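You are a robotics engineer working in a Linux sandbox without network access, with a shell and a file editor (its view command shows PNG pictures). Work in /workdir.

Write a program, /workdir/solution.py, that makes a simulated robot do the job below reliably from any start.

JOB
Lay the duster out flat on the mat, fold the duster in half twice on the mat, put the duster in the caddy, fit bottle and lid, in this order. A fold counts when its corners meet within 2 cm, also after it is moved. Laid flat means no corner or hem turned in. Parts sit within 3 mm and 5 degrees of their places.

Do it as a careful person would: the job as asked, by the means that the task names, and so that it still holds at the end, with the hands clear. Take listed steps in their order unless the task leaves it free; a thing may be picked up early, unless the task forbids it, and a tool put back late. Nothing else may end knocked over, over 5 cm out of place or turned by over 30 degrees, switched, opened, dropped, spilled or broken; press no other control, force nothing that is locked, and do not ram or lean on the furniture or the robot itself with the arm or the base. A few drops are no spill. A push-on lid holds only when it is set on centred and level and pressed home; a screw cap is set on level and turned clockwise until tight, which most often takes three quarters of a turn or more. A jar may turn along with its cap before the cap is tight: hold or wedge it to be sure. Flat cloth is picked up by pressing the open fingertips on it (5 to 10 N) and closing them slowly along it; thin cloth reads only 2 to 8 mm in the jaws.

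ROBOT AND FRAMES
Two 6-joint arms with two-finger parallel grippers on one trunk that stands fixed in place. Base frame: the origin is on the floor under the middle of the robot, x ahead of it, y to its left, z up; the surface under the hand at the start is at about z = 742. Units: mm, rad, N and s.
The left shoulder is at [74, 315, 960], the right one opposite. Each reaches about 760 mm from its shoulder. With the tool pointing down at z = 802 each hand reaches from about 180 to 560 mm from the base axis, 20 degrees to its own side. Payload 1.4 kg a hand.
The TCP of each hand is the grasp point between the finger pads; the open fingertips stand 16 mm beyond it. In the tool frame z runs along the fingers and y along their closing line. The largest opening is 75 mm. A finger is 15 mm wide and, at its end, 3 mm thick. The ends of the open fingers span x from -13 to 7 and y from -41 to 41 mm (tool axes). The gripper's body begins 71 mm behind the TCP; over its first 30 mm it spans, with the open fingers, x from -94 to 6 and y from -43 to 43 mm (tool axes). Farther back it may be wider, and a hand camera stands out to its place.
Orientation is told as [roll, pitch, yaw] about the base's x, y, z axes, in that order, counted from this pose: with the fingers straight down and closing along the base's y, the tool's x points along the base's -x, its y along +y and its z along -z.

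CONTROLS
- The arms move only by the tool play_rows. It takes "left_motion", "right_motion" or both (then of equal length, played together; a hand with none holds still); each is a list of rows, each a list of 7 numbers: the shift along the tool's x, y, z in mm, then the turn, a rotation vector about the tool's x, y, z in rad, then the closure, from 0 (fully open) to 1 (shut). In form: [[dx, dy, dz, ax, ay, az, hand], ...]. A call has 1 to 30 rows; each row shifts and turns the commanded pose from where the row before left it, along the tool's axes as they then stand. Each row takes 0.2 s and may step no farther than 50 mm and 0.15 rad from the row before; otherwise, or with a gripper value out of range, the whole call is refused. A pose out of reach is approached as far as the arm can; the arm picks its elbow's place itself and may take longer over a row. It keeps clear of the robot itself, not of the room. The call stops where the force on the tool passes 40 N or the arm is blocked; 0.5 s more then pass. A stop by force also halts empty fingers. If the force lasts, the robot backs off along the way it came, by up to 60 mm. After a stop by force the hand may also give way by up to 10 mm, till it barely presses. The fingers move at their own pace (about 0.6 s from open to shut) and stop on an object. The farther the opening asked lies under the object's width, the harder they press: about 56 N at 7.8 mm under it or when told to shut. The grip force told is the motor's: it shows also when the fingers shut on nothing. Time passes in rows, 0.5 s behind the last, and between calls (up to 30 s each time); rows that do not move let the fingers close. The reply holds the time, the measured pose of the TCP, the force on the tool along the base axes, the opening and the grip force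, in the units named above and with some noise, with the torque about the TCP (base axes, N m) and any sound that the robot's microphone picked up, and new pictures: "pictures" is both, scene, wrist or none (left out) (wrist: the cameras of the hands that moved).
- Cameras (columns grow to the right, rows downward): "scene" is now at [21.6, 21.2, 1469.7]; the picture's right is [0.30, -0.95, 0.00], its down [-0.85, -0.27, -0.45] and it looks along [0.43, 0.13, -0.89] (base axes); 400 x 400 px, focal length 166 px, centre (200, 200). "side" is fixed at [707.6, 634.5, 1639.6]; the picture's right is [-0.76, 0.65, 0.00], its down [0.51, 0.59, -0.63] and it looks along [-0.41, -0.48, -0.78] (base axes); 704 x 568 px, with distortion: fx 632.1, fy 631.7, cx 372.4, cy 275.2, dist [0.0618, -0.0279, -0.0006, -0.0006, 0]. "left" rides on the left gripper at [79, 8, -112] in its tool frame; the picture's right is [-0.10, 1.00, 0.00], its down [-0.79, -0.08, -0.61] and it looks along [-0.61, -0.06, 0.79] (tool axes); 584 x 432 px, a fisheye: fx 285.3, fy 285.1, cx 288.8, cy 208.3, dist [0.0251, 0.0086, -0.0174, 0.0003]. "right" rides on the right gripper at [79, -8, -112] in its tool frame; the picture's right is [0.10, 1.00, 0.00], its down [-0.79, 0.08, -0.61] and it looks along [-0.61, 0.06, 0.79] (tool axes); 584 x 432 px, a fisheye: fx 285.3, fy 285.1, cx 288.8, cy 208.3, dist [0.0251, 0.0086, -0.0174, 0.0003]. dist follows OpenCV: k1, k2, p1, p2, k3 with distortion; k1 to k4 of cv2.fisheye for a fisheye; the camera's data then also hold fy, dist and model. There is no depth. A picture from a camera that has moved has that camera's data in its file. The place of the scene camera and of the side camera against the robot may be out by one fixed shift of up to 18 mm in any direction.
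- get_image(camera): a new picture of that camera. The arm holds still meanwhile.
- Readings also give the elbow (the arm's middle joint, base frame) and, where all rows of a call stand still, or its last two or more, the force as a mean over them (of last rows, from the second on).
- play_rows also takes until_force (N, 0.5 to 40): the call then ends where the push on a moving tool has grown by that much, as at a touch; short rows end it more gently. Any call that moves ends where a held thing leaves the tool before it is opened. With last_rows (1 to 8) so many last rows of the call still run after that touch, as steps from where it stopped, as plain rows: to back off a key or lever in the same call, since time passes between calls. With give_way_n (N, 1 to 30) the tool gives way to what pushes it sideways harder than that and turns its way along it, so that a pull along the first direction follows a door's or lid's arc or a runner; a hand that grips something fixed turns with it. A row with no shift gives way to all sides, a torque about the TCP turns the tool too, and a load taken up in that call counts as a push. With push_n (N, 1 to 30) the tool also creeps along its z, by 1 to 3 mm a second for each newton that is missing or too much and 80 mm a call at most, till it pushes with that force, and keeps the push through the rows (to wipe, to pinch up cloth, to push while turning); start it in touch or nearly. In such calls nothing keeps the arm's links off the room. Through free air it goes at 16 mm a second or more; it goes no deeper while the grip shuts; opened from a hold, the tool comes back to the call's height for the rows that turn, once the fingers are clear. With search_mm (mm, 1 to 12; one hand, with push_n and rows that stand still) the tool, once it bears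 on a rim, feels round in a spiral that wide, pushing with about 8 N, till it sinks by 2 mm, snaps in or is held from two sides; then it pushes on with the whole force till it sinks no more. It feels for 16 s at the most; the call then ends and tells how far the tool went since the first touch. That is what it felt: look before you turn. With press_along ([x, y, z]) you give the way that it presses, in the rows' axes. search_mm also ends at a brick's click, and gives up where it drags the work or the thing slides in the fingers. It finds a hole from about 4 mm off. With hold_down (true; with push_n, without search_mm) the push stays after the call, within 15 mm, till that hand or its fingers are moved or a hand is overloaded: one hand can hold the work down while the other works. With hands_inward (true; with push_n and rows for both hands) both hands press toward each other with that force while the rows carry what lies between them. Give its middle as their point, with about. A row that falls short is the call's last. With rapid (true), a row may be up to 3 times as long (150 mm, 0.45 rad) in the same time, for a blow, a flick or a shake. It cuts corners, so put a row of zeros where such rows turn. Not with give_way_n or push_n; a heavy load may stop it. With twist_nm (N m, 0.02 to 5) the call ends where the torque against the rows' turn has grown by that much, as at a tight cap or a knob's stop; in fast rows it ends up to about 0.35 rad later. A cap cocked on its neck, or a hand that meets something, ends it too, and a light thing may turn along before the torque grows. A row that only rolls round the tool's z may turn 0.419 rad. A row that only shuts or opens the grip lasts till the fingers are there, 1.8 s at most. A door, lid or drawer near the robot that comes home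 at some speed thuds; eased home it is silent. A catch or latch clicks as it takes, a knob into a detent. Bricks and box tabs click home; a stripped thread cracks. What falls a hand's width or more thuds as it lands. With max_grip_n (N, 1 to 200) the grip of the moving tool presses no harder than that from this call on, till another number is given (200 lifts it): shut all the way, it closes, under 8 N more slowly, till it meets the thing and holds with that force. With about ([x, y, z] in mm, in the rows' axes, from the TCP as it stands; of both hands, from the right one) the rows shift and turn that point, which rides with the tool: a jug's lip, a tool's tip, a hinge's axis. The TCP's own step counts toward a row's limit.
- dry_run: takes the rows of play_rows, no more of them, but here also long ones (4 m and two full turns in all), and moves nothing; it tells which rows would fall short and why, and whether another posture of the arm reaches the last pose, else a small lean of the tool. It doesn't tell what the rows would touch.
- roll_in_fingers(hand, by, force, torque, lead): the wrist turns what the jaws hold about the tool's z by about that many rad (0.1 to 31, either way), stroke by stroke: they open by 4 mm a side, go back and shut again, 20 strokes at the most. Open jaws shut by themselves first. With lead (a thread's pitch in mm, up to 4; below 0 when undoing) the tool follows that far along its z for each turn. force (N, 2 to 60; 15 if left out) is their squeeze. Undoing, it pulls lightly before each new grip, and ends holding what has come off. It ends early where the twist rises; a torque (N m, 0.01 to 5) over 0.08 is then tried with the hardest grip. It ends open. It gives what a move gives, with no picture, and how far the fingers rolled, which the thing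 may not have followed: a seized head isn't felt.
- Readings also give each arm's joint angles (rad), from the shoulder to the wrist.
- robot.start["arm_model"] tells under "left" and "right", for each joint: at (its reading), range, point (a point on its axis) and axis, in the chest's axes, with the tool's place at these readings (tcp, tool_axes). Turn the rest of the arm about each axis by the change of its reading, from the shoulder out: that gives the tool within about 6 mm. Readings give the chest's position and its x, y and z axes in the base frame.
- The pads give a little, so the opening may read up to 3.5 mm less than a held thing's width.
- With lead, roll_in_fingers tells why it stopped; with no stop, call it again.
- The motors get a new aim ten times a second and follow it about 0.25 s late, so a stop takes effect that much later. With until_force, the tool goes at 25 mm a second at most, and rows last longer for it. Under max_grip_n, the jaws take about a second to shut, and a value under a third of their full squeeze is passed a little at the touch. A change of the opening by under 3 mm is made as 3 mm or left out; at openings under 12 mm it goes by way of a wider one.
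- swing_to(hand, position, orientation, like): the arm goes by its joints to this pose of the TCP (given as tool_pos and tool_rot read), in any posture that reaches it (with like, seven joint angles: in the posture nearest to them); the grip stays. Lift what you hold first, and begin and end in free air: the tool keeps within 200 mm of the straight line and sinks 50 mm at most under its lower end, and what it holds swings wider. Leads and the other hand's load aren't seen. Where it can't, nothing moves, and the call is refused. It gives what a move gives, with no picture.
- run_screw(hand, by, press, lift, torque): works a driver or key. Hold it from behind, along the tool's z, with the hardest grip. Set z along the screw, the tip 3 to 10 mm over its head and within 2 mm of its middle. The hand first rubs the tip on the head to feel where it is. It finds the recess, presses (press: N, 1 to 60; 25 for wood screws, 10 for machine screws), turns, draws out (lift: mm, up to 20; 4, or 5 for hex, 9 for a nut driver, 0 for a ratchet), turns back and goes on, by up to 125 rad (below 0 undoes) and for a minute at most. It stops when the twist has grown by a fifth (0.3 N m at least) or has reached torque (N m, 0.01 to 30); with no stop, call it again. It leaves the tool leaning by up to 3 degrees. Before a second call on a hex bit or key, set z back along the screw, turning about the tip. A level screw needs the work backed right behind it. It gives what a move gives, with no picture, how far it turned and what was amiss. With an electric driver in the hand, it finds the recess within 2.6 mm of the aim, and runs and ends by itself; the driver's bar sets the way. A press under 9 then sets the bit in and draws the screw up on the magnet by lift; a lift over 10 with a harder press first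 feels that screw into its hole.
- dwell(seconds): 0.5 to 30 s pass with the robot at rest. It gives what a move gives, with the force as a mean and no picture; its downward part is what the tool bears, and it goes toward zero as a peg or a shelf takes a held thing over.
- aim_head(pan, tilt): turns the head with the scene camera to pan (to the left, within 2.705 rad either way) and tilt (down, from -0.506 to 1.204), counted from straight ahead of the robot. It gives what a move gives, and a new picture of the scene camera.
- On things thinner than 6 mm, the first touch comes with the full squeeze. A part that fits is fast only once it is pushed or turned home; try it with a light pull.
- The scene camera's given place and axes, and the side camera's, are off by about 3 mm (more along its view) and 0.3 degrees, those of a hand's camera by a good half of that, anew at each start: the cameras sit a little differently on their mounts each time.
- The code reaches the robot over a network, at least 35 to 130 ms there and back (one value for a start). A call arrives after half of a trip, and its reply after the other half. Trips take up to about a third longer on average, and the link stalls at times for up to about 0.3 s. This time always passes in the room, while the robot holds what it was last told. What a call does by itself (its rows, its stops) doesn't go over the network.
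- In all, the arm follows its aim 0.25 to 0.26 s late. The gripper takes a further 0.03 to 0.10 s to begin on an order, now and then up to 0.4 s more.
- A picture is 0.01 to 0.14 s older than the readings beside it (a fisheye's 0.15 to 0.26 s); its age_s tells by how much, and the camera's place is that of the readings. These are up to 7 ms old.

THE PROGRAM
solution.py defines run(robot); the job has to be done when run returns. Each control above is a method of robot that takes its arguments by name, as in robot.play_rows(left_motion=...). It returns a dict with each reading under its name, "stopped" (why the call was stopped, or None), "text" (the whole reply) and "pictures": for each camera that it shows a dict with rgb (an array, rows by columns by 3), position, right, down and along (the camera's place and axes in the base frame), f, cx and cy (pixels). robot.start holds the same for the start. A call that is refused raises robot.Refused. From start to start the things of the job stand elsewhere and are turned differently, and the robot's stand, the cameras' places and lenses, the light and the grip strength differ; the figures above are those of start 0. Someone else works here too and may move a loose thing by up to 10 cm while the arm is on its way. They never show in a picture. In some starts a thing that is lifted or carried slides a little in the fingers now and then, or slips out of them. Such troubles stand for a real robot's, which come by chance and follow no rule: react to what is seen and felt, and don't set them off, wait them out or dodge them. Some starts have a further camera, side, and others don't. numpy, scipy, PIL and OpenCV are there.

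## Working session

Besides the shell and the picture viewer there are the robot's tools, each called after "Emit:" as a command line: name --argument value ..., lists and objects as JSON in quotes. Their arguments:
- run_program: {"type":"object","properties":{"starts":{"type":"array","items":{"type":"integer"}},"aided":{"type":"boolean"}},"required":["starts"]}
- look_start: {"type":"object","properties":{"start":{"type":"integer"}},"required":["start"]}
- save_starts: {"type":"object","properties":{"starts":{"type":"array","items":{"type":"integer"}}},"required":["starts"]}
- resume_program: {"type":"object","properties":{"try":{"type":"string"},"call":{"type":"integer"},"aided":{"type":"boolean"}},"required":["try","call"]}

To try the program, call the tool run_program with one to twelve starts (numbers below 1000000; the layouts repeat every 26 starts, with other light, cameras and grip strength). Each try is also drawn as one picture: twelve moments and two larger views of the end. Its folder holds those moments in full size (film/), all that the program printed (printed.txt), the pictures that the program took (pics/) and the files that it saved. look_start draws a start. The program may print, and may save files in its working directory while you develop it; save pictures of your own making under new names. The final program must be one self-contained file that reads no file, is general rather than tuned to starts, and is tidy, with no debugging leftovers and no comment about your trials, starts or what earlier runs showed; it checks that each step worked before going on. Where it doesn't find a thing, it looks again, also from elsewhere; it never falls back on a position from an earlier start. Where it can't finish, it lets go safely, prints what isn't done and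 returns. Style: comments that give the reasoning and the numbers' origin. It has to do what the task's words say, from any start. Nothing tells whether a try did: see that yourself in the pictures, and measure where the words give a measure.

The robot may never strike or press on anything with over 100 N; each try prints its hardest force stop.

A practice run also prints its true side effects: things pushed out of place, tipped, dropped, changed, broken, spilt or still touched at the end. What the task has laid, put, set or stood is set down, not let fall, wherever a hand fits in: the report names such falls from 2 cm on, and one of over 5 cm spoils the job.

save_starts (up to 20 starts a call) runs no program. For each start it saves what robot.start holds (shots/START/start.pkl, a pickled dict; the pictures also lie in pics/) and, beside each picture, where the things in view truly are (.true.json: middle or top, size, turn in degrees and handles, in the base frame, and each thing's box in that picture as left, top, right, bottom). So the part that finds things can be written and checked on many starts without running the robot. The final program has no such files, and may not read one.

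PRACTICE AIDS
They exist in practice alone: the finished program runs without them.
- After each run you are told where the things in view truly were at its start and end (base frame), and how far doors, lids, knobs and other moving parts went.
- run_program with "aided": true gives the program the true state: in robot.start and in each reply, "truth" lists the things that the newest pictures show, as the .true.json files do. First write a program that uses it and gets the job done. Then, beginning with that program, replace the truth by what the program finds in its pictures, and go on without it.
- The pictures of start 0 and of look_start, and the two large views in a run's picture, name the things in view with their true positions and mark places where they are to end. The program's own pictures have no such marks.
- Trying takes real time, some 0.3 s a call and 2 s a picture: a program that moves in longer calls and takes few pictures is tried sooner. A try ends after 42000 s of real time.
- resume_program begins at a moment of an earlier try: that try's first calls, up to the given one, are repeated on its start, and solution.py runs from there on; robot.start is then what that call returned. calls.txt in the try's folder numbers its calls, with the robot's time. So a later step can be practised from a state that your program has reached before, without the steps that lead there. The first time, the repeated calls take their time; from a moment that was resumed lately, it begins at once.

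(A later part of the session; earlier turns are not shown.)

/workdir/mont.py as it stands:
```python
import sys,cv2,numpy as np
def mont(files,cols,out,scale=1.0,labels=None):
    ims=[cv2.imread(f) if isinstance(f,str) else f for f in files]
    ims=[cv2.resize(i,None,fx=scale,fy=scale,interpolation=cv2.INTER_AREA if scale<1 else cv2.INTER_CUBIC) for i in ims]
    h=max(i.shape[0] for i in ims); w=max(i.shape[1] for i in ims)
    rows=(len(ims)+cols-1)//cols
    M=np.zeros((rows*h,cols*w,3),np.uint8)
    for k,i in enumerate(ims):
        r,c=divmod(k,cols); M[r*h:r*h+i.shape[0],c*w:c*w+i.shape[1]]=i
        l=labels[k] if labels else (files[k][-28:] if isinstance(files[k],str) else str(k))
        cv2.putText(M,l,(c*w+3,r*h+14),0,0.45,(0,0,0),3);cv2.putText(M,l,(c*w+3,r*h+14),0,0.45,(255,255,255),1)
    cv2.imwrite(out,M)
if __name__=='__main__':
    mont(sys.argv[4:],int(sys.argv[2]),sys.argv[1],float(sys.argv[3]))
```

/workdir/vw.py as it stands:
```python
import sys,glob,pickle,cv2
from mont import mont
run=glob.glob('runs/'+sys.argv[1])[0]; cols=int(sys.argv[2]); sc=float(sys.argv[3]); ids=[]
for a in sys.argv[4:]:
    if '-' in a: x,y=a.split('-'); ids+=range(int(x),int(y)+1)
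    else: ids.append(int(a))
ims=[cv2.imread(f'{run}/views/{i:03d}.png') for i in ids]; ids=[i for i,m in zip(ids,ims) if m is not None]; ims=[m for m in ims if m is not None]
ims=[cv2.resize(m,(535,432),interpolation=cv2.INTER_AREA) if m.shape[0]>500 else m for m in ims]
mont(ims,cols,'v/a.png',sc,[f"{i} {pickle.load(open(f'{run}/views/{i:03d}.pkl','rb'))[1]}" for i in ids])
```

Emit:
run_program --starts '[0,1,2,3,4,5,6,7,8,9,10,11]' --aided true

```text
start 0: the program ran to its end; ended at 104 s after 62 calls; force stops 0; side effects: lc duster is still touched; picture: runs/008_start0/film.png
truly, at the start (base frame, mm): duster middle [467.0, 121.0, 766.0], its own corners [[461.0, 108.0, 743.0], [478.0, 26.0, 743.0], [466.0, 182.0, 780.0], [530.0, 202.0, 743.0]], 20% lying open; mat top [380.0, 100.0, 742.0], turned -90.0 degrees; caddy top [340.0, -245.0, 744.0], turned -90.0 degrees; polish bottle middle [534.0, 366.0, 792.0], turned 109.0 degrees; caddy lid middle [282.0, 457.0, 760.0], turned -96.0 degrees; caddy middle [364.0, -245.0, 767.0], turned -90.0 degrees
truly, at the end (base frame, mm): duster middle [291.0, 166.0, 767.0], its own corners [[298.0, 317.0, 803.0], [240.0, 124.0, 743.0], [370.0, 84.0, 743.0], [298.0, 297.0, 805.0]], 29% lying open; mat top [380.0, 100.0, 742.0], turned -90.0 degrees; caddy top [340.0, -245.0, 744.0], turned -90.0 degrees; polish bottle middle [534.0, 366.0, 792.0], turned 109.0 degrees; caddy lid middle [282.0, 457.0, 760.0], turned -96.0 degrees; leaflet middle [715.0, 216.0, 873.0], turned -81.0 degrees

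start 1: the program ran to its end; ended at 121 s after 63 calls; force stops 0; side effects: lc duster is still touched; picture: runs/008_start1/film.png
truly, at the start (base frame, mm): duster middle [525.0, 111.0, 762.0], its own corners [[526.0, 112.0, 743.0], [572.0, 33.0, 743.0], [507.0, 166.0, 758.0], [540.0, 235.0, 744.0]], 23% lying open; mat top [480.0, 100.0, 742.0], turned -90.0 degrees; caddy top [440.0, -245.0, 744.0], turned -90.0 degrees; polish bottle middle [554.0, 347.0, 792.0], turned 99.0 degrees; caddy lid middle [420.0, 531.0, 760.0], turned -156.0 degrees; caddy middle [464.0, -245.0, 767.0], turned -90.0 degrees
truly, at the end (base frame, mm): duster middle [388.0, 196.0, 767.0], its own corners [[398.0, 305.0, 805.0], [435.0, 252.0, 744.0], [446.0, 67.0, 747.0], [398.0, 278.0, 816.0]], 24% lying open; mat top [480.0, 100.0, 742.0], turned -90.0 degrees; caddy top [440.0, -245.0, 744.0], turned -90.0 degrees; polish bottle middle [554.0, 347.0, 792.0], turned 99.0 degrees; caddy lid middle [420.0, 531.0, 760.0], turned -156.0 degrees; caddy middle [464.0, -245.0, 767.0], turned -90.0 degrees; leaflet middle [851.0, 158.0, 873.0], turned -91.0 degrees

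start 2: the program ran to its end; ended at 137 s after 76 calls; force stops 0; side effects: none; picture: runs/008_start2/film.png
truly, at the start (base frame, mm): duster middle [542.0, 91.0, 765.0], its own corners [[535.0, 91.0, 743.0], [545.0, -10.0, 750.0], [521.0, 119.0, 774.0], [565.0, 200.0, 744.0]], 22% lying open; mat top [480.0, 100.0, 742.0], turned -90.0 degrees; caddy top [440.0, -245.0, 744.0], turned -90.0 degrees; polish bottle middle [553.0, 457.0, 792.0], turned -142.0 degrees; caddy lid middle [397.0, 516.0, 760.0], turned -178.0 degrees; caddy middle [464.0, -245.0, 767.0], turned -90.0 degrees
truly, at the end (base frame, mm): duster middle [496.0, 58.0, 750.0], its own corners [[634.0, -62.0, 743.0], [338.0, -56.0, 747.0], [412.0, 67.0, 752.0], [623.0, 187.0, 749.0]], 65% lying open; mat top [480.0, 100.0, 742.0], turned -90.0 degrees; caddy top [440.0, -245.0, 744.0], turned -90.0 degrees; polish bottle middle [553.0, 457.0, 792.0], turned -142.0 degrees; caddy lid middle [397.0, 516.0, 760.0], turned -178.0 degrees; caddy middle [464.0, -245.0, 767.0], turned -90.0 degrees

start 3: the program ran to its end; ended at 154 s after 80 calls; force stops 0; side effects: none; picture: runs/008_start3/film.png
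truly, at the start (base frame, mm): duster middle [386.0, -31.0, 763.0], its own corners [[382.0, -41.0, 743.0], [383.0, -110.0, 750.0], [350.0, 10.0, 779.0], [417.0, 42.0, 743.0]], 21% lying open; mat top [380.0, -50.0, 742.0], turned -90.0 degrees; caddy top [340.0, -395.0, 744.0], turned -90.0 degrees; polish bottle middle [560.0, 243.0, 792.0], turned -115.0 degrees; caddy lid middle [325.0, 324.0, 760.0], turned -91.0 degrees; caddy middle [364.0, -395.0, 767.0], turned -90.0 degrees
truly, at the end (base frame, mm): duster middle [456.0, 84.0, 752.0], its own corners [[444.0, 155.0, 747.0], [508.0, -41.0, 743.0], [343.0, 27.0, 743.0], [377.0, 128.0, 759.0]], 35% lying open; mat top [380.0, -50.0, 742.0], turned -90.0 degrees; caddy top [340.0, -395.0, 744.0], turned -90.0 degrees; polish bottle middle [560.0, 243.0, 792.0], turned -115.0 degrees; caddy lid middle [325.0, 324.0, 760.0], turned -91.0 degrees; caddy middle [364.0, -395.0, 767.0], turned -90.0 degrees
stopped: stopped in row 1 (right hand): the held thing left the tool; the commanded pose is now the measured one
stopped: stopped in row 4 (left hand): the held thing left the tool; the commanded pose is now the measured one

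start 4: the program ran to its end; ended at 143 s after 77 calls; force stops 0; side effects: none; picture: runs/008_start4/film.png
truly, at the start (base frame, mm): duster middle [530.0, -29.0, 764.0], its own corners [[512.0, -37.0, 746.0], [493.0, -127.0, 743.0], [572.0, 23.0, 767.0], [587.0, 59.0, 743.0]], 25% lying open; mat top [430.0, 0.0, 742.0], turned -90.0 degrees; caddy top [390.0, -345.0, 744.0], turned -90.0 degrees; polish bottle middle [546.0, 307.0, 792.0], turned -159.0 degrees; caddy lid middle [359.0, 375.0, 760.0], turned -109.0 degrees; caddy middle [414.0, -345.0, 767.0], turned -90.0 degrees
truly, at the end (base frame, mm): duster middle [420.0, -27.0, 745.0], its own corners [[259.0, 106.0, 752.0], [295.0, -178.0, 743.0], [560.0, -162.0, 764.0], [549.0, 115.0, 743.0]], 93% lying open; mat top [430.0, 0.0, 742.0], turned -90.0 degrees; caddy top [390.0, -345.0, 744.0], turned -90.0 degrees; polish bottle middle [546.0, 307.0, 792.0], turned -159.0 degrees; caddy lid middle [359.0, 375.0, 760.0], turned -109.0 degrees; caddy middle [414.0, -345.0, 767.0], turned -90.0 degrees

start 5: the program crashed; ended at 41 s after 21 calls; force stops 0; side effects: none; picture: runs/008_start5/film.png
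truly, at the start (base frame, mm): duster middle [405.0, 96.0, 761.0], its own corners [[407.0, 100.0, 743.0], [412.0, 8.0, 743.0], [405.0, 139.0, 763.0], [465.0, 178.0, 744.0]], 21% lying open; mat top [380.0, 150.0, 742.0], turned -90.0 degrees; caddy top [340.0, -195.0, 744.0], turned -90.0 degrees; polish bottle middle [290.0, 602.0, 792.0], turned 86.0 degrees; caddy lid middle [307.0, 418.0, 761.0], turned 178.0 degrees; caddy middle [364.0, -195.0, 767.0], turned -90.0 degrees
truly, at the end (base frame, mm): duster middle [405.0, 96.0, 761.0], its own corners [[407.0, 100.0, 743.0], [412.0, 8.0, 743.0], [405.0, 139.0, 763.0], [465.0, 178.0, 744.0]], 21% lying open; mat top [380.0, 150.0, 742.0], turned -90.0 degrees; caddy top [340.0, -195.0, 744.0], turned -90.0 degrees; polish bottle middle [290.0, 602.0, 792.0], turned 86.0 degrees; caddy lid middle [307.0, 418.0, 761.0], turned 178.0 degrees; caddy middle [364.0, -195.0, 767.0], turned -90.0 degrees
Traceback (most recent call last):
  File "solution.py", line 805, in run
    robot=Spy(robot); rig=Rig(robot); calibrate(rig)
                                      ~~~~~~~~~^^^^^
  File "solution.py", line 715, in calibrate
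    raise Failed("the %s hand does not see the mat's edges" % hand)
<run_path>.Failed: the right hand does not see the mat's edges

start 6: the program ran to its end; ended at 150 s after 77 calls; force stops 0; side effects: none; picture: runs/008_start6/film.png
truly, at the start (base frame, mm): duster middle [467.0, 32.0, 763.0], its own corners [[451.0, 24.0, 746.0], [493.0, -43.0, 761.0], [436.0, 91.0, 767.0], [462.0, 144.0, 744.0]], 20% lying open; mat top [480.0, 50.0, 742.0], turned -90.0 degrees; caddy top [440.0, -295.0, 744.0], turned -90.0 degrees; polish bottle middle [507.0, 321.0, 792.0], turned 44.0 degrees; caddy lid middle [517.0, 499.0, 760.0], turned 166.0 degrees; caddy middle [464.0, -295.0, 767.0], turned -90.0 degrees
truly, at the end (base frame, mm): duster middle [595.0, 39.0, 750.0], its own corners [[605.0, -166.0, 767.0], [542.0, 38.0, 743.0], [659.0, 150.0, 774.0], [477.0, 74.0, 750.0]], 44% lying open; mat top [480.0, 50.0, 742.0], turned -90.0 degrees; caddy top [440.0, -295.0, 744.0], turned -90.0 degrees; polish bottle middle [507.0, 321.0, 792.0], turned 44.0 degrees; caddy lid middle [517.0, 499.0, 760.0], turned 166.0 degrees; caddy middle [464.0, -295.0, 767.0], turned -90.0 degrees
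stopped: stopped in row 16 (left hand): the arm was blocked; the commanded pose is now the measured one

start 7: the program ran to its end; ended at 104 s after 63 calls; force stops 0; side effects: lc duster is still touched; picture: runs/008_start7/film.png
truly, at the start (base frame, mm): duster middle [399.0, 77.0, 761.0], its own corners [[392.0, 62.0, 743.0], [414.0, -21.0, 746.0], [360.0, 146.0, 772.0], [415.0, 189.0, 743.0]], 25% lying open; mat top [380.0, 100.0, 742.0], turned -90.0 degrees; caddy top [340.0, -245.0, 744.0], turned -90.0 degrees; polish bottle middle [583.0, 399.0, 792.0], turned 11.0 degrees; caddy lid middle [336.0, 450.0, 760.0], turned 46.0 degrees; caddy middle [364.0, -245.0, 767.0], turned -90.0 degrees
truly, at the end (base frame, mm): duster middle [270.0, 160.0, 762.0], its own corners [[291.0, 296.0, 779.0], [328.0, 74.0, 743.0], [270.0, 148.0, 743.0], [294.0, 299.0, 804.0]], 33% lying open; mat top [380.0, 100.0, 742.0], turned -90.0 degrees; caddy top [340.0, -245.0, 744.0], turned -90.0 degrees; polish bottle middle [583.0, 399.0, 792.0], turned 11.0 degrees; caddy lid middle [336.0, 450.0, 760.0], turned 46.0 degrees
stopped: stopped in row 8 (left hand): the arm was blocked (arm near the other arm); the commanded pose is now the measured one

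start 8: the program ran to its end; ended at 108 s after 62 calls; force stops 0; side effects: lc duster is still touched; picture: runs/008_start8/film.png
truly, at the start (base frame, mm): duster middle [508.0, 116.0, 766.0], its own corners [[512.0, 105.0, 743.0], [532.0, 33.0, 746.0], [475.0, 153.0, 775.0], [523.0, 207.0, 744.0]], 20% lying open; mat top [430.0, 50.0, 742.0], turned -90.0 degrees; caddy top [390.0, -295.0, 744.0], turned -90.0 degrees; polish bottle middle [706.0, 302.0, 792.0], turned 102.0 degrees; caddy lid middle [423.0, 431.0, 760.0], turned 166.0 degrees; caddy middle [414.0, -295.0, 767.0], turned -90.0 degrees
truly, at the end (base frame, mm): duster middle [384.0, 93.0, 762.0], its own corners [[368.0, 63.0, 749.0], [443.0, -38.0, 746.0], [340.0, 135.0, 743.0], [336.0, 239.0, 810.0]], 33% lying open; mat top [430.0, 50.0, 742.0], turned -90.0 degrees; caddy top [390.0, -295.0, 744.0], turned -90.0 degrees; polish bottle middle [706.0, 302.0, 792.0], turned 102.0 degrees; caddy lid middle [423.0, 431.0, 760.0], turned 166.0 degrees; caddy middle [414.0, -295.0, 767.0], turned -90.0 degrees

start 9: the program ran to its end; ended at 128 s after 79 calls; force stops 0; side effects: none; picture: runs/008_start9/film.png
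truly, at the start (base frame, mm): duster middle [598.0, 169.0, 762.0], its own corners [[583.0, 161.0, 743.0], [610.0, 75.0, 747.0], [609.0, 235.0, 768.0], [617.0, 263.0, 743.0]], 24% lying open; mat top [530.0, 150.0, 742.0], turned -90.0 degrees; caddy top [490.0, -195.0, 744.0], turned -90.0 degrees; polish bottle middle [708.0, 423.0, 792.0], turned 168.0 degrees; caddy lid middle [445.0, 467.0, 761.0], turned -143.0 degrees; caddy middle [514.0, -195.0, 767.0], turned -90.0 degrees
truly, at the end (base frame, mm): duster middle [570.0, -33.0, 763.0], its own corners [[478.0, -42.0, 743.0], [558.0, 11.0, 748.0], [481.0, -44.0, 760.0], [528.0, -13.0, 744.0]], 21% lying open; mat top [530.0, 150.0, 742.0], turned -90.0 degrees; caddy top [490.0, -195.0, 744.0], turned -90.0 degrees; polish bottle middle [708.0, 423.0, 792.0], turned 168.0 degrees; caddy lid middle [445.0, 467.0, 761.0], turned -143.0 degrees; caddy middle [514.0, -195.0, 767.0], turned -90.0 degrees; leaflet middle [864.0, 133.0, 873.0], turned -90.0 degrees
stopped: stopped in row 28 (left hand): the held thing left the tool; the commanded pose is now the measured one

start 10: the program ran to its end; ended at 146 s after 78 calls; force stops 0; side effects: none; picture: runs/008_start10/film.png
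truly, at the start (base frame, mm): duster middle [447.0, 104.0, 764.0], its own corners [[449.0, 103.0, 744.0], [510.0, 50.0, 743.0], [449.0, 167.0, 769.0], [445.0, 226.0, 743.0]], 20% lying open; mat top [480.0, 100.0, 742.0], turned -90.0 degrees; caddy top [440.0, -245.0, 744.0], turned -90.0 degrees; polish bottle middle [564.0, 494.0, 792.0], turned -88.0 degrees; caddy lid middle [418.0, 580.0, 760.0], turned -96.0 degrees; caddy middle [464.0, -245.0, 767.0], turned -90.0 degrees
truly, at the end (base frame, mm): duster middle [551.0, 27.0, 749.0], its own corners [[557.0, -58.0, 770.0], [472.0, -61.0, 754.0], [388.0, 112.0, 743.0], [634.0, 200.0, 762.0]], 59% lying open; mat top [480.0, 100.0, 742.0], turned -90.0 degrees; caddy top [440.0, -245.0, 744.0], turned -90.0 degrees; polish bottle middle [564.0, 494.0, 792.0], turned -88.0 degrees; caddy lid middle [418.0, 580.0, 760.0], turned -96.0 degrees; caddy middle [464.0, -245.0, 767.0], turned -90.0 degrees

start 11: the program ran to its end; ended at 148 s after 79 calls; force stops 0; side effects: none; picture: runs/008_start11/film.png
truly, at the start (base frame, mm): duster middle [580.0, 109.0, 765.0], its own corners [[586.0, 107.0, 743.0], [646.0, 44.0, 743.0], [573.0, 174.0, 753.0], [574.0, 212.0, 744.0]], 23% lying open; mat top [530.0, 100.0, 742.0], turned -90.0 degrees; caddy top [490.0, -245.0, 744.0], turned -90.0 degrees; polish bottle middle [754.0, 393.0, 792.0], turned 179.0 degrees; caddy lid middle [492.0, 443.0, 760.0], turned -14.0 degrees; caddy middle [514.0, -245.0, 767.0], turned -90.0 degrees
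truly, at the end (base frame, mm): duster middle [544.0, 96.0, 750.0], its own corners [[661.0, -17.0, 752.0], [376.0, 22.0, 743.0], [482.0, 18.0, 743.0], [697.0, 172.0, 773.0]], 55% lying open; mat top [530.0, 100.0, 742.0], turned -90.0 degrees; caddy top [490.0, -245.0, 744.0], turned -90.0 degrees; polish bottle middle [754.0, 393.0, 792.0], turned 179.0 degrees; caddy lid middle [492.0, 443.0, 760.0], turned -14.0 degrees; caddy middle [514.0, -245.0, 767.0], turned -90.0 degrees
```

```bash
cd /workdir && for s in 0 2 4 5; do echo == $s; cat runs/008_start$s/dev.txt; done
```

```text
== 0
[4 8s] view 0 look_at left 340 [ 5.2 -9.4 -2.3  2.5 -1.9 -3.9] [[461, 108, 743], [478, 26, 743], [466, 182, 780], [530, 202, 743]] 0.20
[6 13s] view 1 look_at left 284 [ 0.2  0.8  1.4 -0.1  0.1  0. ] [[461, 108, 743], [478, 26, 743], [466, 182, 780], [530, 202, 743]] 0.20
[8 17s] view 2 look_at left 305 [ 3.3 -0.3 -0.3  0.1 -0.2 -0. ] [[461, 108, 743], [478, 26, 743], [466, 182, 780], [530, 202, 743]] 0.20
[11 24s] view 3 look_at right 413 [-1.  -1.1 -1.3  0.9 -0.2 -1.1] [[461, 108, 743], [478, 26, 743], [466, 182, 780], [530, 202, 743]] 0.20
[13 28s] view 4 look_at right 362 [-0.6 -2.  -0.8  0.  -0.2  0.1] [[461, 108, 743], [478, 26, 743], [466, 182, 780], [530, 202, 743]] 0.20
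[15 32s] view 5 look_at right 275 [ 0.5 -0.1 -1.3  0.1  0.   0.1] [[461, 108, 743], [478, 26, 743], [466, 182, 780], [530, 202, 743]] 0.20
[16 36s] mat off [ 9.5 -4.8] 0.00
[16 36s] STEP heap left 0
[19 40s] view 6 pinch left 272 [-0.9  0.3 -1.2 -0.1  0.2  0.1] [[461, 108, 743], [478, 26, 743], [466, 182, 780], [530, 202, 743]] 0.20
[22 43s] press err [-1.2  1.6  1.7] [2.  0.3 2.6]
[25 47s] view 7 pinch left 267 [ 1.9 -1.1 -0.2 -0.2 -0.4 -0. ] [[461, 110, 743], [479, 28, 743], [463, 170, 819], [522, 194, 743]] 0.19
[25 47s] width 5.20
[27 50s] view 8 side   [[234, 306, 931], [276, 196, 919], [305, 271, 1053], [305, 234, 911]] 0.15
[27 50s] hang 159.00
[32 59s] view 9 look_at left 312 [-1.5  0.3 -0.3 -0.   0.2 -0.1] [[275, 239, 750], [258, 195, 744], [325, 128, 795], [286, 230, 743]] 0.25
[34 62s] view 10 look_at left 312 [-0.4 -0.5  0.3 -0.1  0.1 -0.1] [[275, 239, 750], [258, 195, 744], [325, 128, 795], [286, 230, 743]] 0.25
[34 62s] STEP corner
[37 66s] view 11 pinch left 416 [-0.8  1.4  0.2  0.1  0.   0.1] [[275, 239, 750], [258, 195, 744], [325, 128, 795], [286, 230, 743]] 0.25
[41 71s] press err [-4.   1.9 -1.7] [-0.8  0.6  8.1]
[44 74s] view 12 pinch left 393 [ 1.8 -1.7 -0.  -0.1 -0.2 -0.1] [[274, 244, 797], [258, 195, 744], [325, 138, 785], [276, 225, 799]] 0.25
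[44 74s] width 2.60
[44 74s] rel 0 pinched facing in 1.00
[46 79s] view 13 side   [[303, -78, 1178], [249, -64, 984], [360, -112, 954], [299, -91, 1193]] 0.13
[46 79s] diag 233.63 201.86 20.25
[48 84s] view 14 side   [[299, 315, 804], [241, 123, 743], [370, 84, 743], [299, 295, 806]] 0.29
[50 89s] view 15 look_at right 284 [ 1.   0.6 -0.2 -0.2 -0.1 -0.1] [[299, 315, 804], [241, 123, 743], [370, 84, 743], [299, 296, 806]] 0.29
[52 92s] view 16 look_at right 268 [-0.3  0.6 -0.7 -0.2  0.1  0. ] [[299, 316, 804], [241, 123, 743], [370, 84, 743], [299, 296, 806]] 0.29
[52 92s] STEP second
[55 96s] view 17 pinch right 222 [ 6.5 -1.8 -0.3  0.2  0.2 -1. ] [[298, 316, 804], [240, 124, 743], [370, 84, 743], [299, 297, 805]] 0.29
[59 101s] press err [-27.7 -20.4 274.4] [2.8 8.1 4.4]
[62 104s] view 18 pinch right 189 [ 4.   1.4 -2.2  0.1  0.2 -0.4] [[298, 317, 803], [240, 124, 743], [370, 84, 743], [298, 297, 805]] 0.29
[62 104s] width 0.00
== 2
[4 7s] view 0 look_at left 278 [-15.9  -5.2  -9.8  -0.8   4.4   3.2] [[535, 91, 743], [545, -10, 750], [521, 119, 774], [565, 200, 744]] 0.22
[6 11s] view 1 look_at left 270 [-1.2 -0.5 -1.6 -0.2  0.1 -0. ] [[535, 91, 743], [545, -10, 750], [521, 119, 774], [565, 200, 744]] 0.22
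[8 16s] view 2 look_at left 272 [ 3.1 -0.2 -0.9 -0.   0.2 -0. ] [[535, 91, 743], [545, -10, 750], [521, 119, 774], [565, 200, 744]] 0.22
[11 22s] view 3 look_at right 349 [-16.3   1.4   0.7  -1.1  -1.3  -0.9] [[535, 91, 743], [545, -10, 750], [521, 119, 774], [565, 200, 744]] 0.22
[13 27s] view 4 look_at right 353 [-4.3  0.1 -1.7  0.1 -0.3  0.2] [[535, 91, 743], [545, -10, 750], [521, 119, 774], [565, 200, 744]] 0.22
[15 31s] view 5 look_at right 352 [-0.8 -2.1 -1.3 -0.1 -0.1 -0. ] [[535, 91, 743], [545, -10, 750], [521, 119, 774], [565, 200, 744]] 0.22
[16 34s] mat off [-11.9  -2.1] -0.00
[16 34s] STEP heap left 2
[19 38s] view 6 pinch left 255 [-1.9  0.8 -1.1  0.   0.1  0. ] [[535, 91, 743], [545, -10, 750], [521, 119, 774], [565, 200, 744]] 0.22
[22 42s] press err [-5.  -1.3 -2.5] [ 1.3 -1.4  1.4]
[25 45s] view 7 pinch left 251 [ 1.1 -1.2 -0.9 -0.2 -0.3 -0.1] [[519, 100, 743], [555, 5, 743], [529, 118, 792], [553, 182, 743]] 0.21
[25 45s] width 3.00
[27 48s] view 8 side   [[323, 275, 963], [402, 180, 961], [497, 220, 937], [376, 285, 932]] 0.15
[27 48s] hang 138.00
[32 58s] view 9 look_at left 300 [ 0.5  0.4 -1.6  0.1 -0.1 -0.1] [[334, 184, 749], [386, 153, 746], [481, 231, 743], [377, 243, 763]] 0.23
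[34 63s] view 10 look_at left 324 [-1.2  0.4 -0.1 -0.1  0.2  0.2] [[334, 184, 749], [386, 153, 746], [481, 231, 743], [377, 243, 763]] 0.23
[34 63s] STEP corner
[37 67s] view 11 pinch left 409 [-1.3  0.2  0.1  0.1  0.1  0. ] [[334, 184, 749], [386, 153, 746], [481, 231, 743], [377, 243, 763]] 0.23
[41 71s] press err [-6.8  2.5 -4.5] [0.3 1.2 5. ]
[44 75s] view 12 pinch left 447 [ 2.  -1.9  0.1 -0.1 -0.2 -0.1] [[334, 183, 749], [386, 153, 746], [481, 232, 743], [375, 225, 794]] 0.22
[44 75s] width 1.60
[44 75s] rel 1.57 pinched facing in 1.00
[46 81s] view 13 side   [[369, -99, 959], [452, -58, 831], [411, -53, 946], [400, -94, 1199]] 0.14
[46 81s] diag 373.40 242.05 256.54
[48 86s] view 14 side   [[345, 116, 763], [458, 5, 744], [398, 84, 743], [397, 287, 803]] 0.34
[50 91s] view 15 look_at right 280 [ 0.5 -0.6  0.1 -0.  -0.  -0.1] [[345, 116, 763], [458, 5, 744], [398, 84, 743], [397, 287, 803]] 0.34
[52 95s] view 16 look_at right 267 [-0.   0.9  0.2 -0.1  0.  -0.1] [[345, 116, 763], [458, 5, 744], [398, 84, 743], [397, 287, 803]] 0.34
[52 95s] STEP second
[55 102s] view 17 pinch right 284 [ 0.9 -1.1  0.7 -0.1  0.  -0.1] [[345, 116, 763], [458, 5, 744], [398, 84, 743], [396, 288, 802]] 0.34
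[58 105s] press err [-3.1 -4.9 -4.8] [1.9 3.3 1.5]
[61 109s] view 18 pinch right 313 [ 0.5  1.8 -0.2  0.4 -0.2  0.1] [[343, 115, 807], [457, 6, 744], [397, 85, 743], [396, 288, 802]] 0.35
[61 109s] width 1.60
[63 113s] view 19 side   [[267, -63, 1070], [274, -43, 791], [286, 74, 836], [277, 181, 1069]] 0.13
[63 113s] edge 244.21 125.93 [ 0.7 -0.3 -1.5]
[65 114s] view 20 side   [[267, -64, 1071], [282, -45, 792], [293, 73, 837], [278, 184, 1066]] 0.14
[65 114s] edge 248.29 126.77 [ 3.  -5.4  4.5]
[67 120s] view 21 side   [[567, -57, 766], [335, -55, 747], [412, 67, 754], [580, 183, 759]] 0.57
[72 129s] view 22 look_at left 320 [ 1.6  1.2 -0.5  0.1 -0.1  0.2] [[634, -62, 743], [338, -56, 747], [412, 67, 752], [623, 187, 749]] 0.65
[74 134s] view 23 look_at left 322 [-0.5  0.5  0.3 -0.1  0.1  0.1] [[634, -62, 743], [338, -56, 747], [412, 67, 752], [623, 187, 749]] 0.65
[75 134s] view 24 side   [[634, -62, 743], [338, -56, 747], [412, 67, 752], [623, 187, 749]] 0.65
[76 137s] STATE a
== 4
[4 9s] view 0 look_at left 292 [ 3.7 25.4 -0.5  3.  -0.6  1.6] [[512, -37, 746], [493, -127, 743], [572, 23, 767], [587, 59, 743]] 0.25
[6 13s] view 1 look_at left 380 [-1.3 -4.  -0.8 -0.3  0.4  0.1] [[512, -37, 746], [493, -127, 743], [572, 23, 767], [587, 59, 743]] 0.25
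[8 16s] view 2 look_at left 248 [ 0.2 -0.4 -0.6  0.  -0.  -0.1] [[512, -37, 746], [493, -127, 743], [572, 23, 767], [587, 59, 743]] 0.25
[11 23s] view 3 look_at right 335 [ -2.2  12.2 -10.3  -1.6   2.7  -0.2] [[512, -37, 746], [493, -127, 743], [572, 23, 767], [587, 59, 743]] 0.25
[13 26s] view 4 look_at right 192 [-2.2  0.3 -0.6  0.  -0.   0.1] [[512, -37, 746], [493, -127, 743], [572, 23, 767], [587, 59, 743]] 0.25
[15 31s] view 5 look_at right 274 [-3.2  2.5  2.5  0.6 -0.3  0.1] [[512, -37, 746], [493, -127, 743], [572, 23, 767], [587, 59, 743]] 0.25
[16 35s] mat off [-0.1 14.4] 0.00
[16 35s] STEP heap right 4
[19 40s] view 6 pinch right 249 [-2.2 -0.3  0.3  0.   0.1  0.1] [[512, -37, 746], [493, -127, 743], [572, 23, 767], [587, 59, 743]] 0.25
[22 44s] press err [0.1 0.1 4.1] [ 0.6 -0.4  3.2]
[25 47s] view 7 pinch right 251 [ 1.4  0.1  0.1  0.2 -0.4 -0. ] [[507, -31, 743], [483, -118, 743], [610, 8, 751], [581, 50, 743]] 0.22
[25 47s] width 3.10
[27 50s] view 8 side   [[325, -125, 972], [322, -206, 977], [421, -158, 918], [327, -100, 923]] 0.15
[27 50s] hang 152.00
[32 60s] view 9 look_at right 312 [ 0.4  0.7  0.2  0.  -0.1  0.1] [[317, -62, 745], [298, -83, 745], [437, -125, 743], [311, -65, 763]] 0.20
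[34 64s] view 10 look_at right 309 [ 1.1  0.2  1.1  0.  -0.1 -0.1] [[317, -62, 745], [298, -83, 745], [437, -125, 743], [311, -65, 763]] 0.20
[34 64s] STEP corner
[37 68s] view 11 pinch right 223 [ 0.3 -0.8  1.   0.2  0.   0.1] [[317, -62, 745], [298, -83, 745], [437, -125, 743], [311, -65, 763]] 0.20
[40 71s] press err [-0.8  0.6  2.8] [-0.5 -0.5 10.6]
[43 75s] view 12 pinch right 242 [ 1.6  0.6  0.   0.2 -0.2  0.1] [[316, -62, 746], [293, -86, 749], [436, -122, 801], [310, -76, 768]] 0.19
[43 75s] width 1.90
[43 75s] rel 3.14 pinched facing in 1.00
[46 85s] view 13 side   [[384, 181, 792], [311, 194, 909], [337, 194, 1185], [430, 180, 936]] 0.09
[46 85s] diag 396.01 266.17 277.22
[48 90s] view 14 side   [[310, 127, 750], [329, 35, 755], [342, -178, 812], [405, -63, 743]] 0.35
[50 94s] view 15 look_at left 386 [ 1.5  0.1 -0.  -0.  -0.1  0.1] [[310, 127, 750], [329, 34, 755], [343, -178, 812], [405, -63, 743]] 0.35
[52 96s] view 16 look_at left 321 [-0.3  0.8  0.2 -0.1  0.  -0.1] [[310, 127, 750], [329, 34, 755], [343, -179, 811], [405, -63, 743]] 0.35
[52 96s] STEP second
[55 102s] view 17 pinch left 196 [ 0.5 -0.1  0.6  0.   0.2  0.1] [[310, 127, 750], [329, 34, 756], [342, -179, 811], [405, -63, 743]] 0.35
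[59 106s] press err [0.  1.6 4.6] [ 1.6 -1.6  9.2]
[62 110s] view 18 pinch left 207 [-0.1 -1.3 -2.1 -0.2 -0.1 -0.1] [[317, 124, 749], [339, 31, 759], [342, -179, 810], [402, -54, 768]] 0.35
[62 110s] width 1.90
[64 117s] view 19 side   [[209, 116, 783], [236, -138, 795], [217, -127, 1074], [250, 103, 1059]] 0.10
[64 117s] edge 232.84 255.71 [-0.5  3.1 -3.9]
[66 118s] view 20 side   [[217, 114, 784], [242, -144, 798], [216, -129, 1076], [251, 103, 1060]] 0.08
[66 118s] edge 235.17 259.59 [2.  9.8 3.7]
[68 123s] view 21 side   [[259, 106, 752], [295, -178, 743], [521, -116, 772], [543, 104, 750]] 0.89
[73 134s] view 22 look_at right 315 [ 0.6  0.3 -0.1 -0.  -0.1  0. ] [[259, 106, 752], [295, -178, 743], [560, -162, 764], [549, 115, 743]] 0.93
[75 138s] view 23 look_at right 309 [ 0.3 -0.2  0.4 -0.1 -0.1 -0.1] [[259, 106, 752], [295, -178, 743], [560, -162, 764], [549, 115, 743]] 0.93
[76 138s] view 24 side   [[259, 106, 752], [295, -178, 743], [560, -162, 764], [549, 115, 743]] 0.93
[77 143s] STATE a
== 5
[4 7s] view 0 look_at left 260 [-23.   -4.4   0.2   1.7  -1.7  -0. ] [[407, 100, 743], [412, 8, 743], [405, 139, 763], [465, 178, 744]] 0.21
[6 12s] view 1 look_at left 239 [-4.6 -9.8 -4.1 -0.5 -0.3 -0.1] [[407, 100, 743], [412, 8, 743], [405, 139, 763], [465, 178, 744]] 0.21
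[8 14s] view 2 look_at left 323 [ 0.3  0.4  0.2 -0.2  0.  -0. ] [[407, 100, 743], [412, 8, 743], [405, 139, 763], [465, 178, 744]] 0.21
[11 21s] view 3 look_at right 264 [-27.7 -53.9 -11.4   0.9   6.5  -2.7] [[407, 100, 743], [412, 8, 743], [405, 139, 763], [465, 178, 744]] 0.21
[13 26s] view 4 look_at right 258 [-4.6 24.3 -5.2  1.3 -0.3 -0.2] [[407, 100, 743], [412, 8, 743], [405, 139, 763], [465, 178, 744]] 0.21
[15 29s] view 5 look_at right 0 [0. 0. 0. 0. 0. 0.] [[407, 100, 743], [412, 8, 743], [405, 139, 763], [465, 178, 744]] 0.21
[17 33s] view 6 look_at right 0 [0. 0. 0. 0. 0. 0.] [[407, 100, 743], [412, 8, 743], [405, 139, 763], [465, 178, 744]] 0.21
[19 36s] view 7 look_at right 0 [0. 0. 0. 0. 0. 0.] [[407, 100, 743], [412, 8, 743], [405, 139, 763], [465, 178, 744]] 0.21
[21 41s] view 8 look_at right 0 [0. 0. 0. 0. 0. 0.] [[407, 100, 743], [412, 8, 743], [405, 139, 763], [465, 178, 744]] 0.21
```

```bash
cd /workdir
python3 vw.py '008_start4' 4 0.8 6-24
```

```text
(no output)
```

View /workdir/v/a.png

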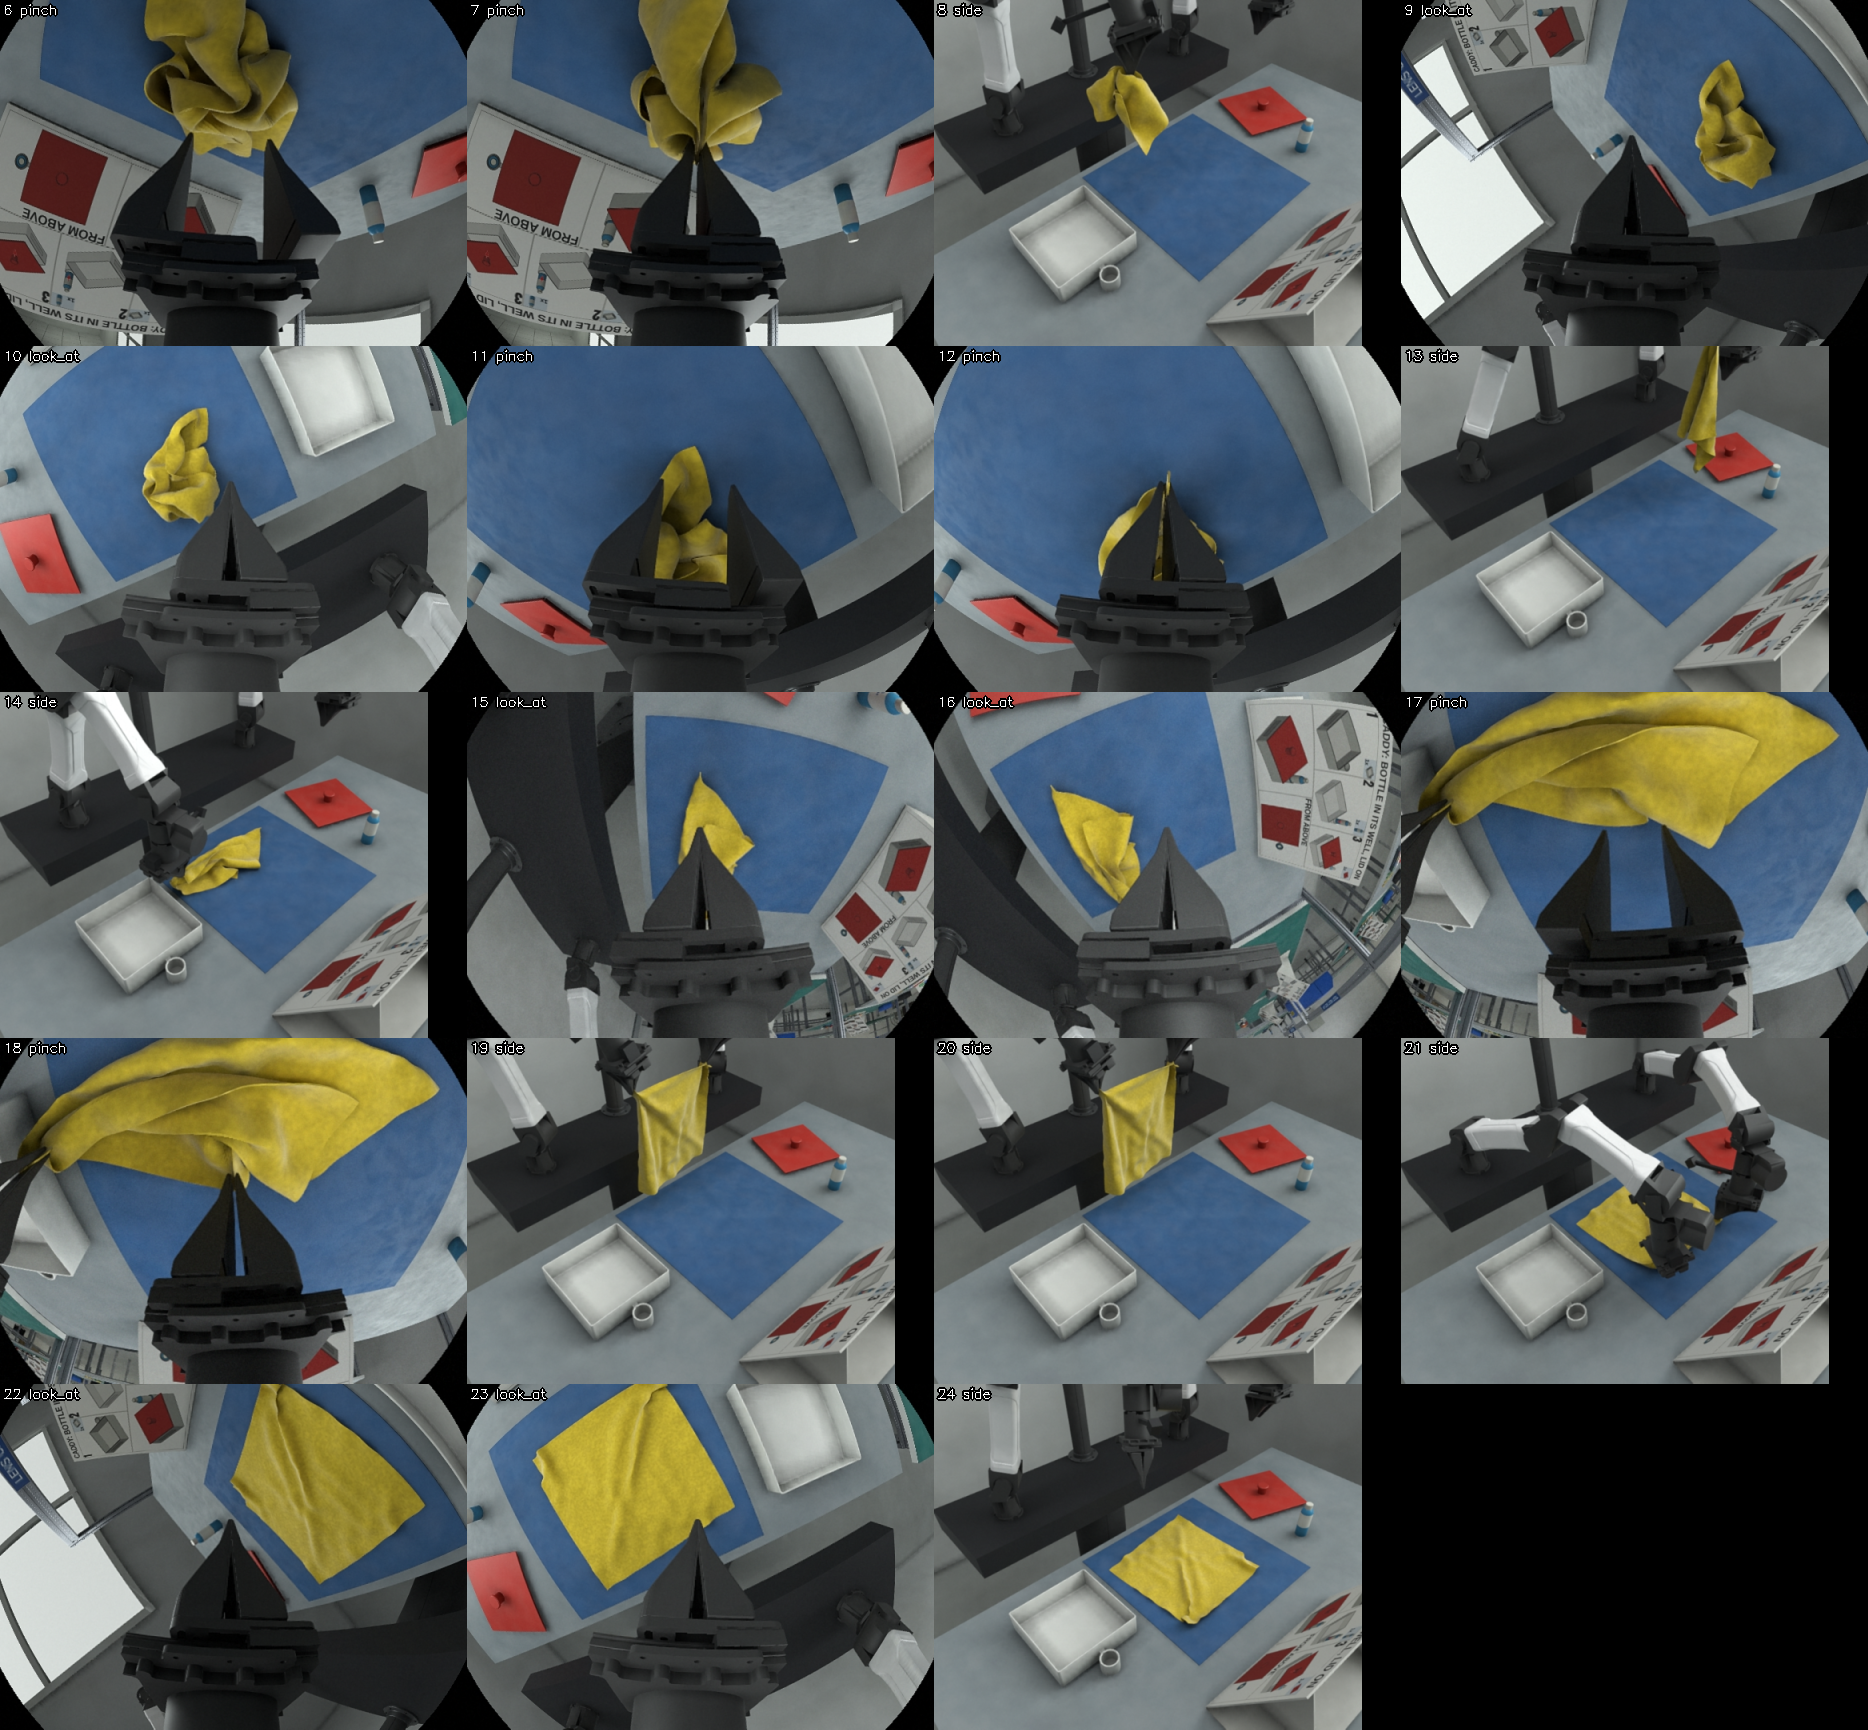

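```bash
cd /workdir && cat > vw2.py <<'E'
import sys,glob,pickle,cv2,numpy as np
from mont import mont
# vw2.py run starts(comma) cols scale ids...
run=sys.argv[1]; starts=sys.argv[2].split(','); cols=int(sys.argv[3]); sc=float(sys.argv[4]); ids=[]
for a in sys.argv[5:]:
    if '-' in a[1:]: x,y=a.split('-'); ids+=range(int(x),int(y)+1)
    else: ids.append(int(a))
ims=[];labs=[]
for s in starts:
    d=glob.glob(f'runs/{run}_start{s}')[0]; n=len(glob.glob(d+'/views/*.png'))
    for i in ids:
        i=i if i>=0 else n+i
        m=cv2.imread(f'{d}/views/{i:03d}.png') if i<n else None
        if m is None: m=np.zeros((432,584,3),np.uint8)
        if m.shape[0]>500: m=cv2.resize(m[:500,60:660],(518,432),interpolation=cv2.INTER_AREA)
        ims.append(m); labs.append(f's{s} {i}')
mont(ims,cols,'v/a.png',sc,labs)
E
python3 vw2.py 008 0,1,2,3,6,7 7 0.48 8 10 11 12 13 14 17; for s in 1 3 6 7 8 9 10 11; do echo == $s; grep -v "view" runs/008_start$s/dev.txt | cut -c1-120; done
```

```text
== 1
[16 35s] mat off [-0.8 -8.2] 0.00
[16 35s] STEP heap left 1
[22 43s] press err [-1.4 -1.8  3.2] [-0.9 -0.7  2.9]
[25 52s] width 2.80
[28 58s] hang 189.00
[35 74s] STEP corner
[42 82s] press err [ 0.4 -0.4  2.6] [-0.6 -0.1 10.9]
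[45 86s] width 2.20
[45 86s] rel 0 pinched facing in 1.00
[47 91s] diag 203.30 89.33 30.23
[53 105s] STEP second
[60 116s] press err [  20.2 -199.7    8.9] [3.2 4.2 0.7]
[63 120s] width 0.00
== 3
[16 37s] mat off [8.7 3.6] 0.00
[16 37s] STEP heap right 3
[22 45s] press err [-1.9  1.   3.8] [-0.6  0.4  2.5]
[25 49s] width 3.50
[28 55s] hang 226.00
[35 70s] STEP corner
[42 80s] press err [ 0.  -0.5  0.8] [-0.5  3.8 12.5]
[43 82s] STOPPED stopped in row 1 (right hand): the held thing left the tool; the commanded pose is now the measured one
[46 85s] width 1.60
[46 85s] rel 1.57 pinched facing in 1.00
[48 91s] diag 374.66 259.47 248.82
[54 105s] STEP second
[61 118s] press err [-4.8  0.4  0.5] [ 0.3 -1.   6.9]
[62 120s] STOPPED stopped in row 4 (left hand): the held thing left the tool; the commanded pose is now the measured one
[65 123s] width 2.60
[67 127s] edge 235.53 131.56 [ 0.1  5.5 -3. ]
[69 129s] edge 237.72 129.97 [ 1.9 13.   3.9]
[80 154s] STATE a
== 6
[16 36s] mat off [0.5 9.4] -0.00
[16 36s] STEP heap left 6
[22 44s] press err [-11.5   2.7 -11.5] [-4.6  2.4  0.3]
[25 48s] width 6.90
[27 51s] hang 196.00
[34 67s] STEP corner
[41 76s] press err [-2.3 -0.9  3.5] [ 1.1 -1.4  9.7]
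[44 80s] width 7.40
[44 80s] rel 0 pinched facing in 1.00
[46 86s] diag 88.74 161.13 192.73
[52 100s] STEP second
[58 108s] press err [-1.6 -0.9  2.5] [-0.6 -0.4  2.1]
[61 117s] width 1.80
[63 123s] edge 256.36 230.00 [ 4.  -0.6  3.6]
[65 125s] edge 257.86 230.30 [ 3.9 -3.7  4. ]
[71 141s] STOPPED stopped in row 16 (left hand): the arm was blocked; the commanded pose is now the measured one
[77 150s] STATE a
== 7
[16 32s] mat off [-16.1  12.1] -0.00
[16 32s] STEP heap left 7
[22 40s] press err [1.3 0.8 2.7] [-0.4  0.1  2.5]
[25 44s] width 1.70
[28 51s] hang 214.00
[35 63s] STEP corner
[42 72s] press err [-1.4  2.   1.5] [-0.1 -0.3 10. ]
[45 76s] width 2.30
[45 76s] rel 0 pinched facing in 1.00
[47 81s] diag 261.30 25.79 240.62
[53 94s] STEP second
[54 97s] STOPPED stopped in row 8 (left hand): the arm was blocked (arm near the other arm); the commanded pose is now t
[60 102s] press err [-170.9  -99.6  334.2] [0.6 5.  0.7]
[63 104s] width 0.00
== 8
[16 34s] mat off [-6.1 -6.9] -0.00
[16 34s] STEP heap left 8
[22 42s] press err [-5.3 -0.7 -4.8] [ 3.4 -1.5  1.1]
[25 46s] width 6.20
[27 49s] hang 119.00
[34 62s] STEP corner
[41 74s] press err [-0.9 -0.6  1.1] [ 0.7 -0.3  9.8]
[44 78s] width 2.20
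[44 78s] rel 1.57 pinched facing in 1.00
[46 84s] diag 356.75 222.47 217.97
[52 98s] STEP second
[59 105s] press err [-23.5 -20.2 134.4] [0.9 2.1 1.9]
[62 108s] width 0.00
== 9
[16 32s] mat off [-12.4  -1.6] 0.00
[16 32s] STEP heap left 9
[22 39s] press err [-2.2 -3.   1.1] [ 2.8 -2.2  2.2]
[25 42s] width 3.20
[28 48s] hang 113.00
[35 61s] STEP corner
[42 74s] press err [0.5 0.1 0.3] [1.3 0.3 9. ]
[45 78s] width 7.60
[45 78s] rel 1.57 pinched facing in 1.00
[46 84s] STOPPED stopped in row 28 (left hand): the held thing left the tool; the commanded pose is now the measured one
[48 85s] diag 171.96 107.62 217.71
[54 100s] STEP second
[61 108s] press err [-1.  -1.6 -0.3] [-2.  -2.3  8. ]
[64 112s] width 0.80
[66 115s] edge 81.88 117.16 [ 2.4 -0.9  3.1]
[68 117s] edge 81.88 116.37 [ 4.5 -2.1  3.6]
[79 128s] STATE a
== 10
[16 34s] mat off [ -8.7 -12.4] -0.00
[16 34s] STEP heap left 10
[22 42s] press err [-0.8 -1.4  2.9] [-0.7  0.8  2.7]
[25 46s] width 2.80
[27 49s] hang 173.00
[34 65s] STEP corner
[41 73s] press err [-1.9  0.6  1.8] [-0.2 -1.3  9.8]
[44 77s] width 8.10
[44 77s] rel 3.14 pinched facing in 1.00
[47 85s] diag 395.98 260.07 277.16
[53 99s] STEP second
[60 109s] press err [-2.7  0.1  2.5] [-1.2 -0.2  8.7]
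[63 113s] width 2.80
[65 120s] edge 267.26 120.48 [ 0.7 -3.1  1.2]
[67 121s] edge 262.41 122.81 [ 3.5 -5.7  4.1]
[78 146s] STATE a
== 11
[16 35s] mat off [-1.5 15.1] 0.00
[16 35s] STEP heap left 11
[22 43s] press err [-1.  -0.6  2.5] [ 0.6 -1.4  2.6]
[25 47s] width 2.40
[28 53s] hang 180.00
[35 69s] STEP corner
[42 77s] press err [-4.1  3.4 -2. ] [-0.3 -0.2  8.7]
[45 81s] width 8.00
[45 81s] rel 3.14 pinched facing in 1.00
[48 90s] diag 362.61 247.81 255.01
[54 103s] STEP second
[61 114s] press err [-1.  -1.2  0.9] [0.2 1.8 8.8]
[64 118s] width 1.40
[66 124s] edge 203.33 82.29 [ 3.9 -5.5  3.1]
[68 126s] edge 209.18 81.38 [  4.7 -10.5   3.9]
[79 148s] STATE a
```

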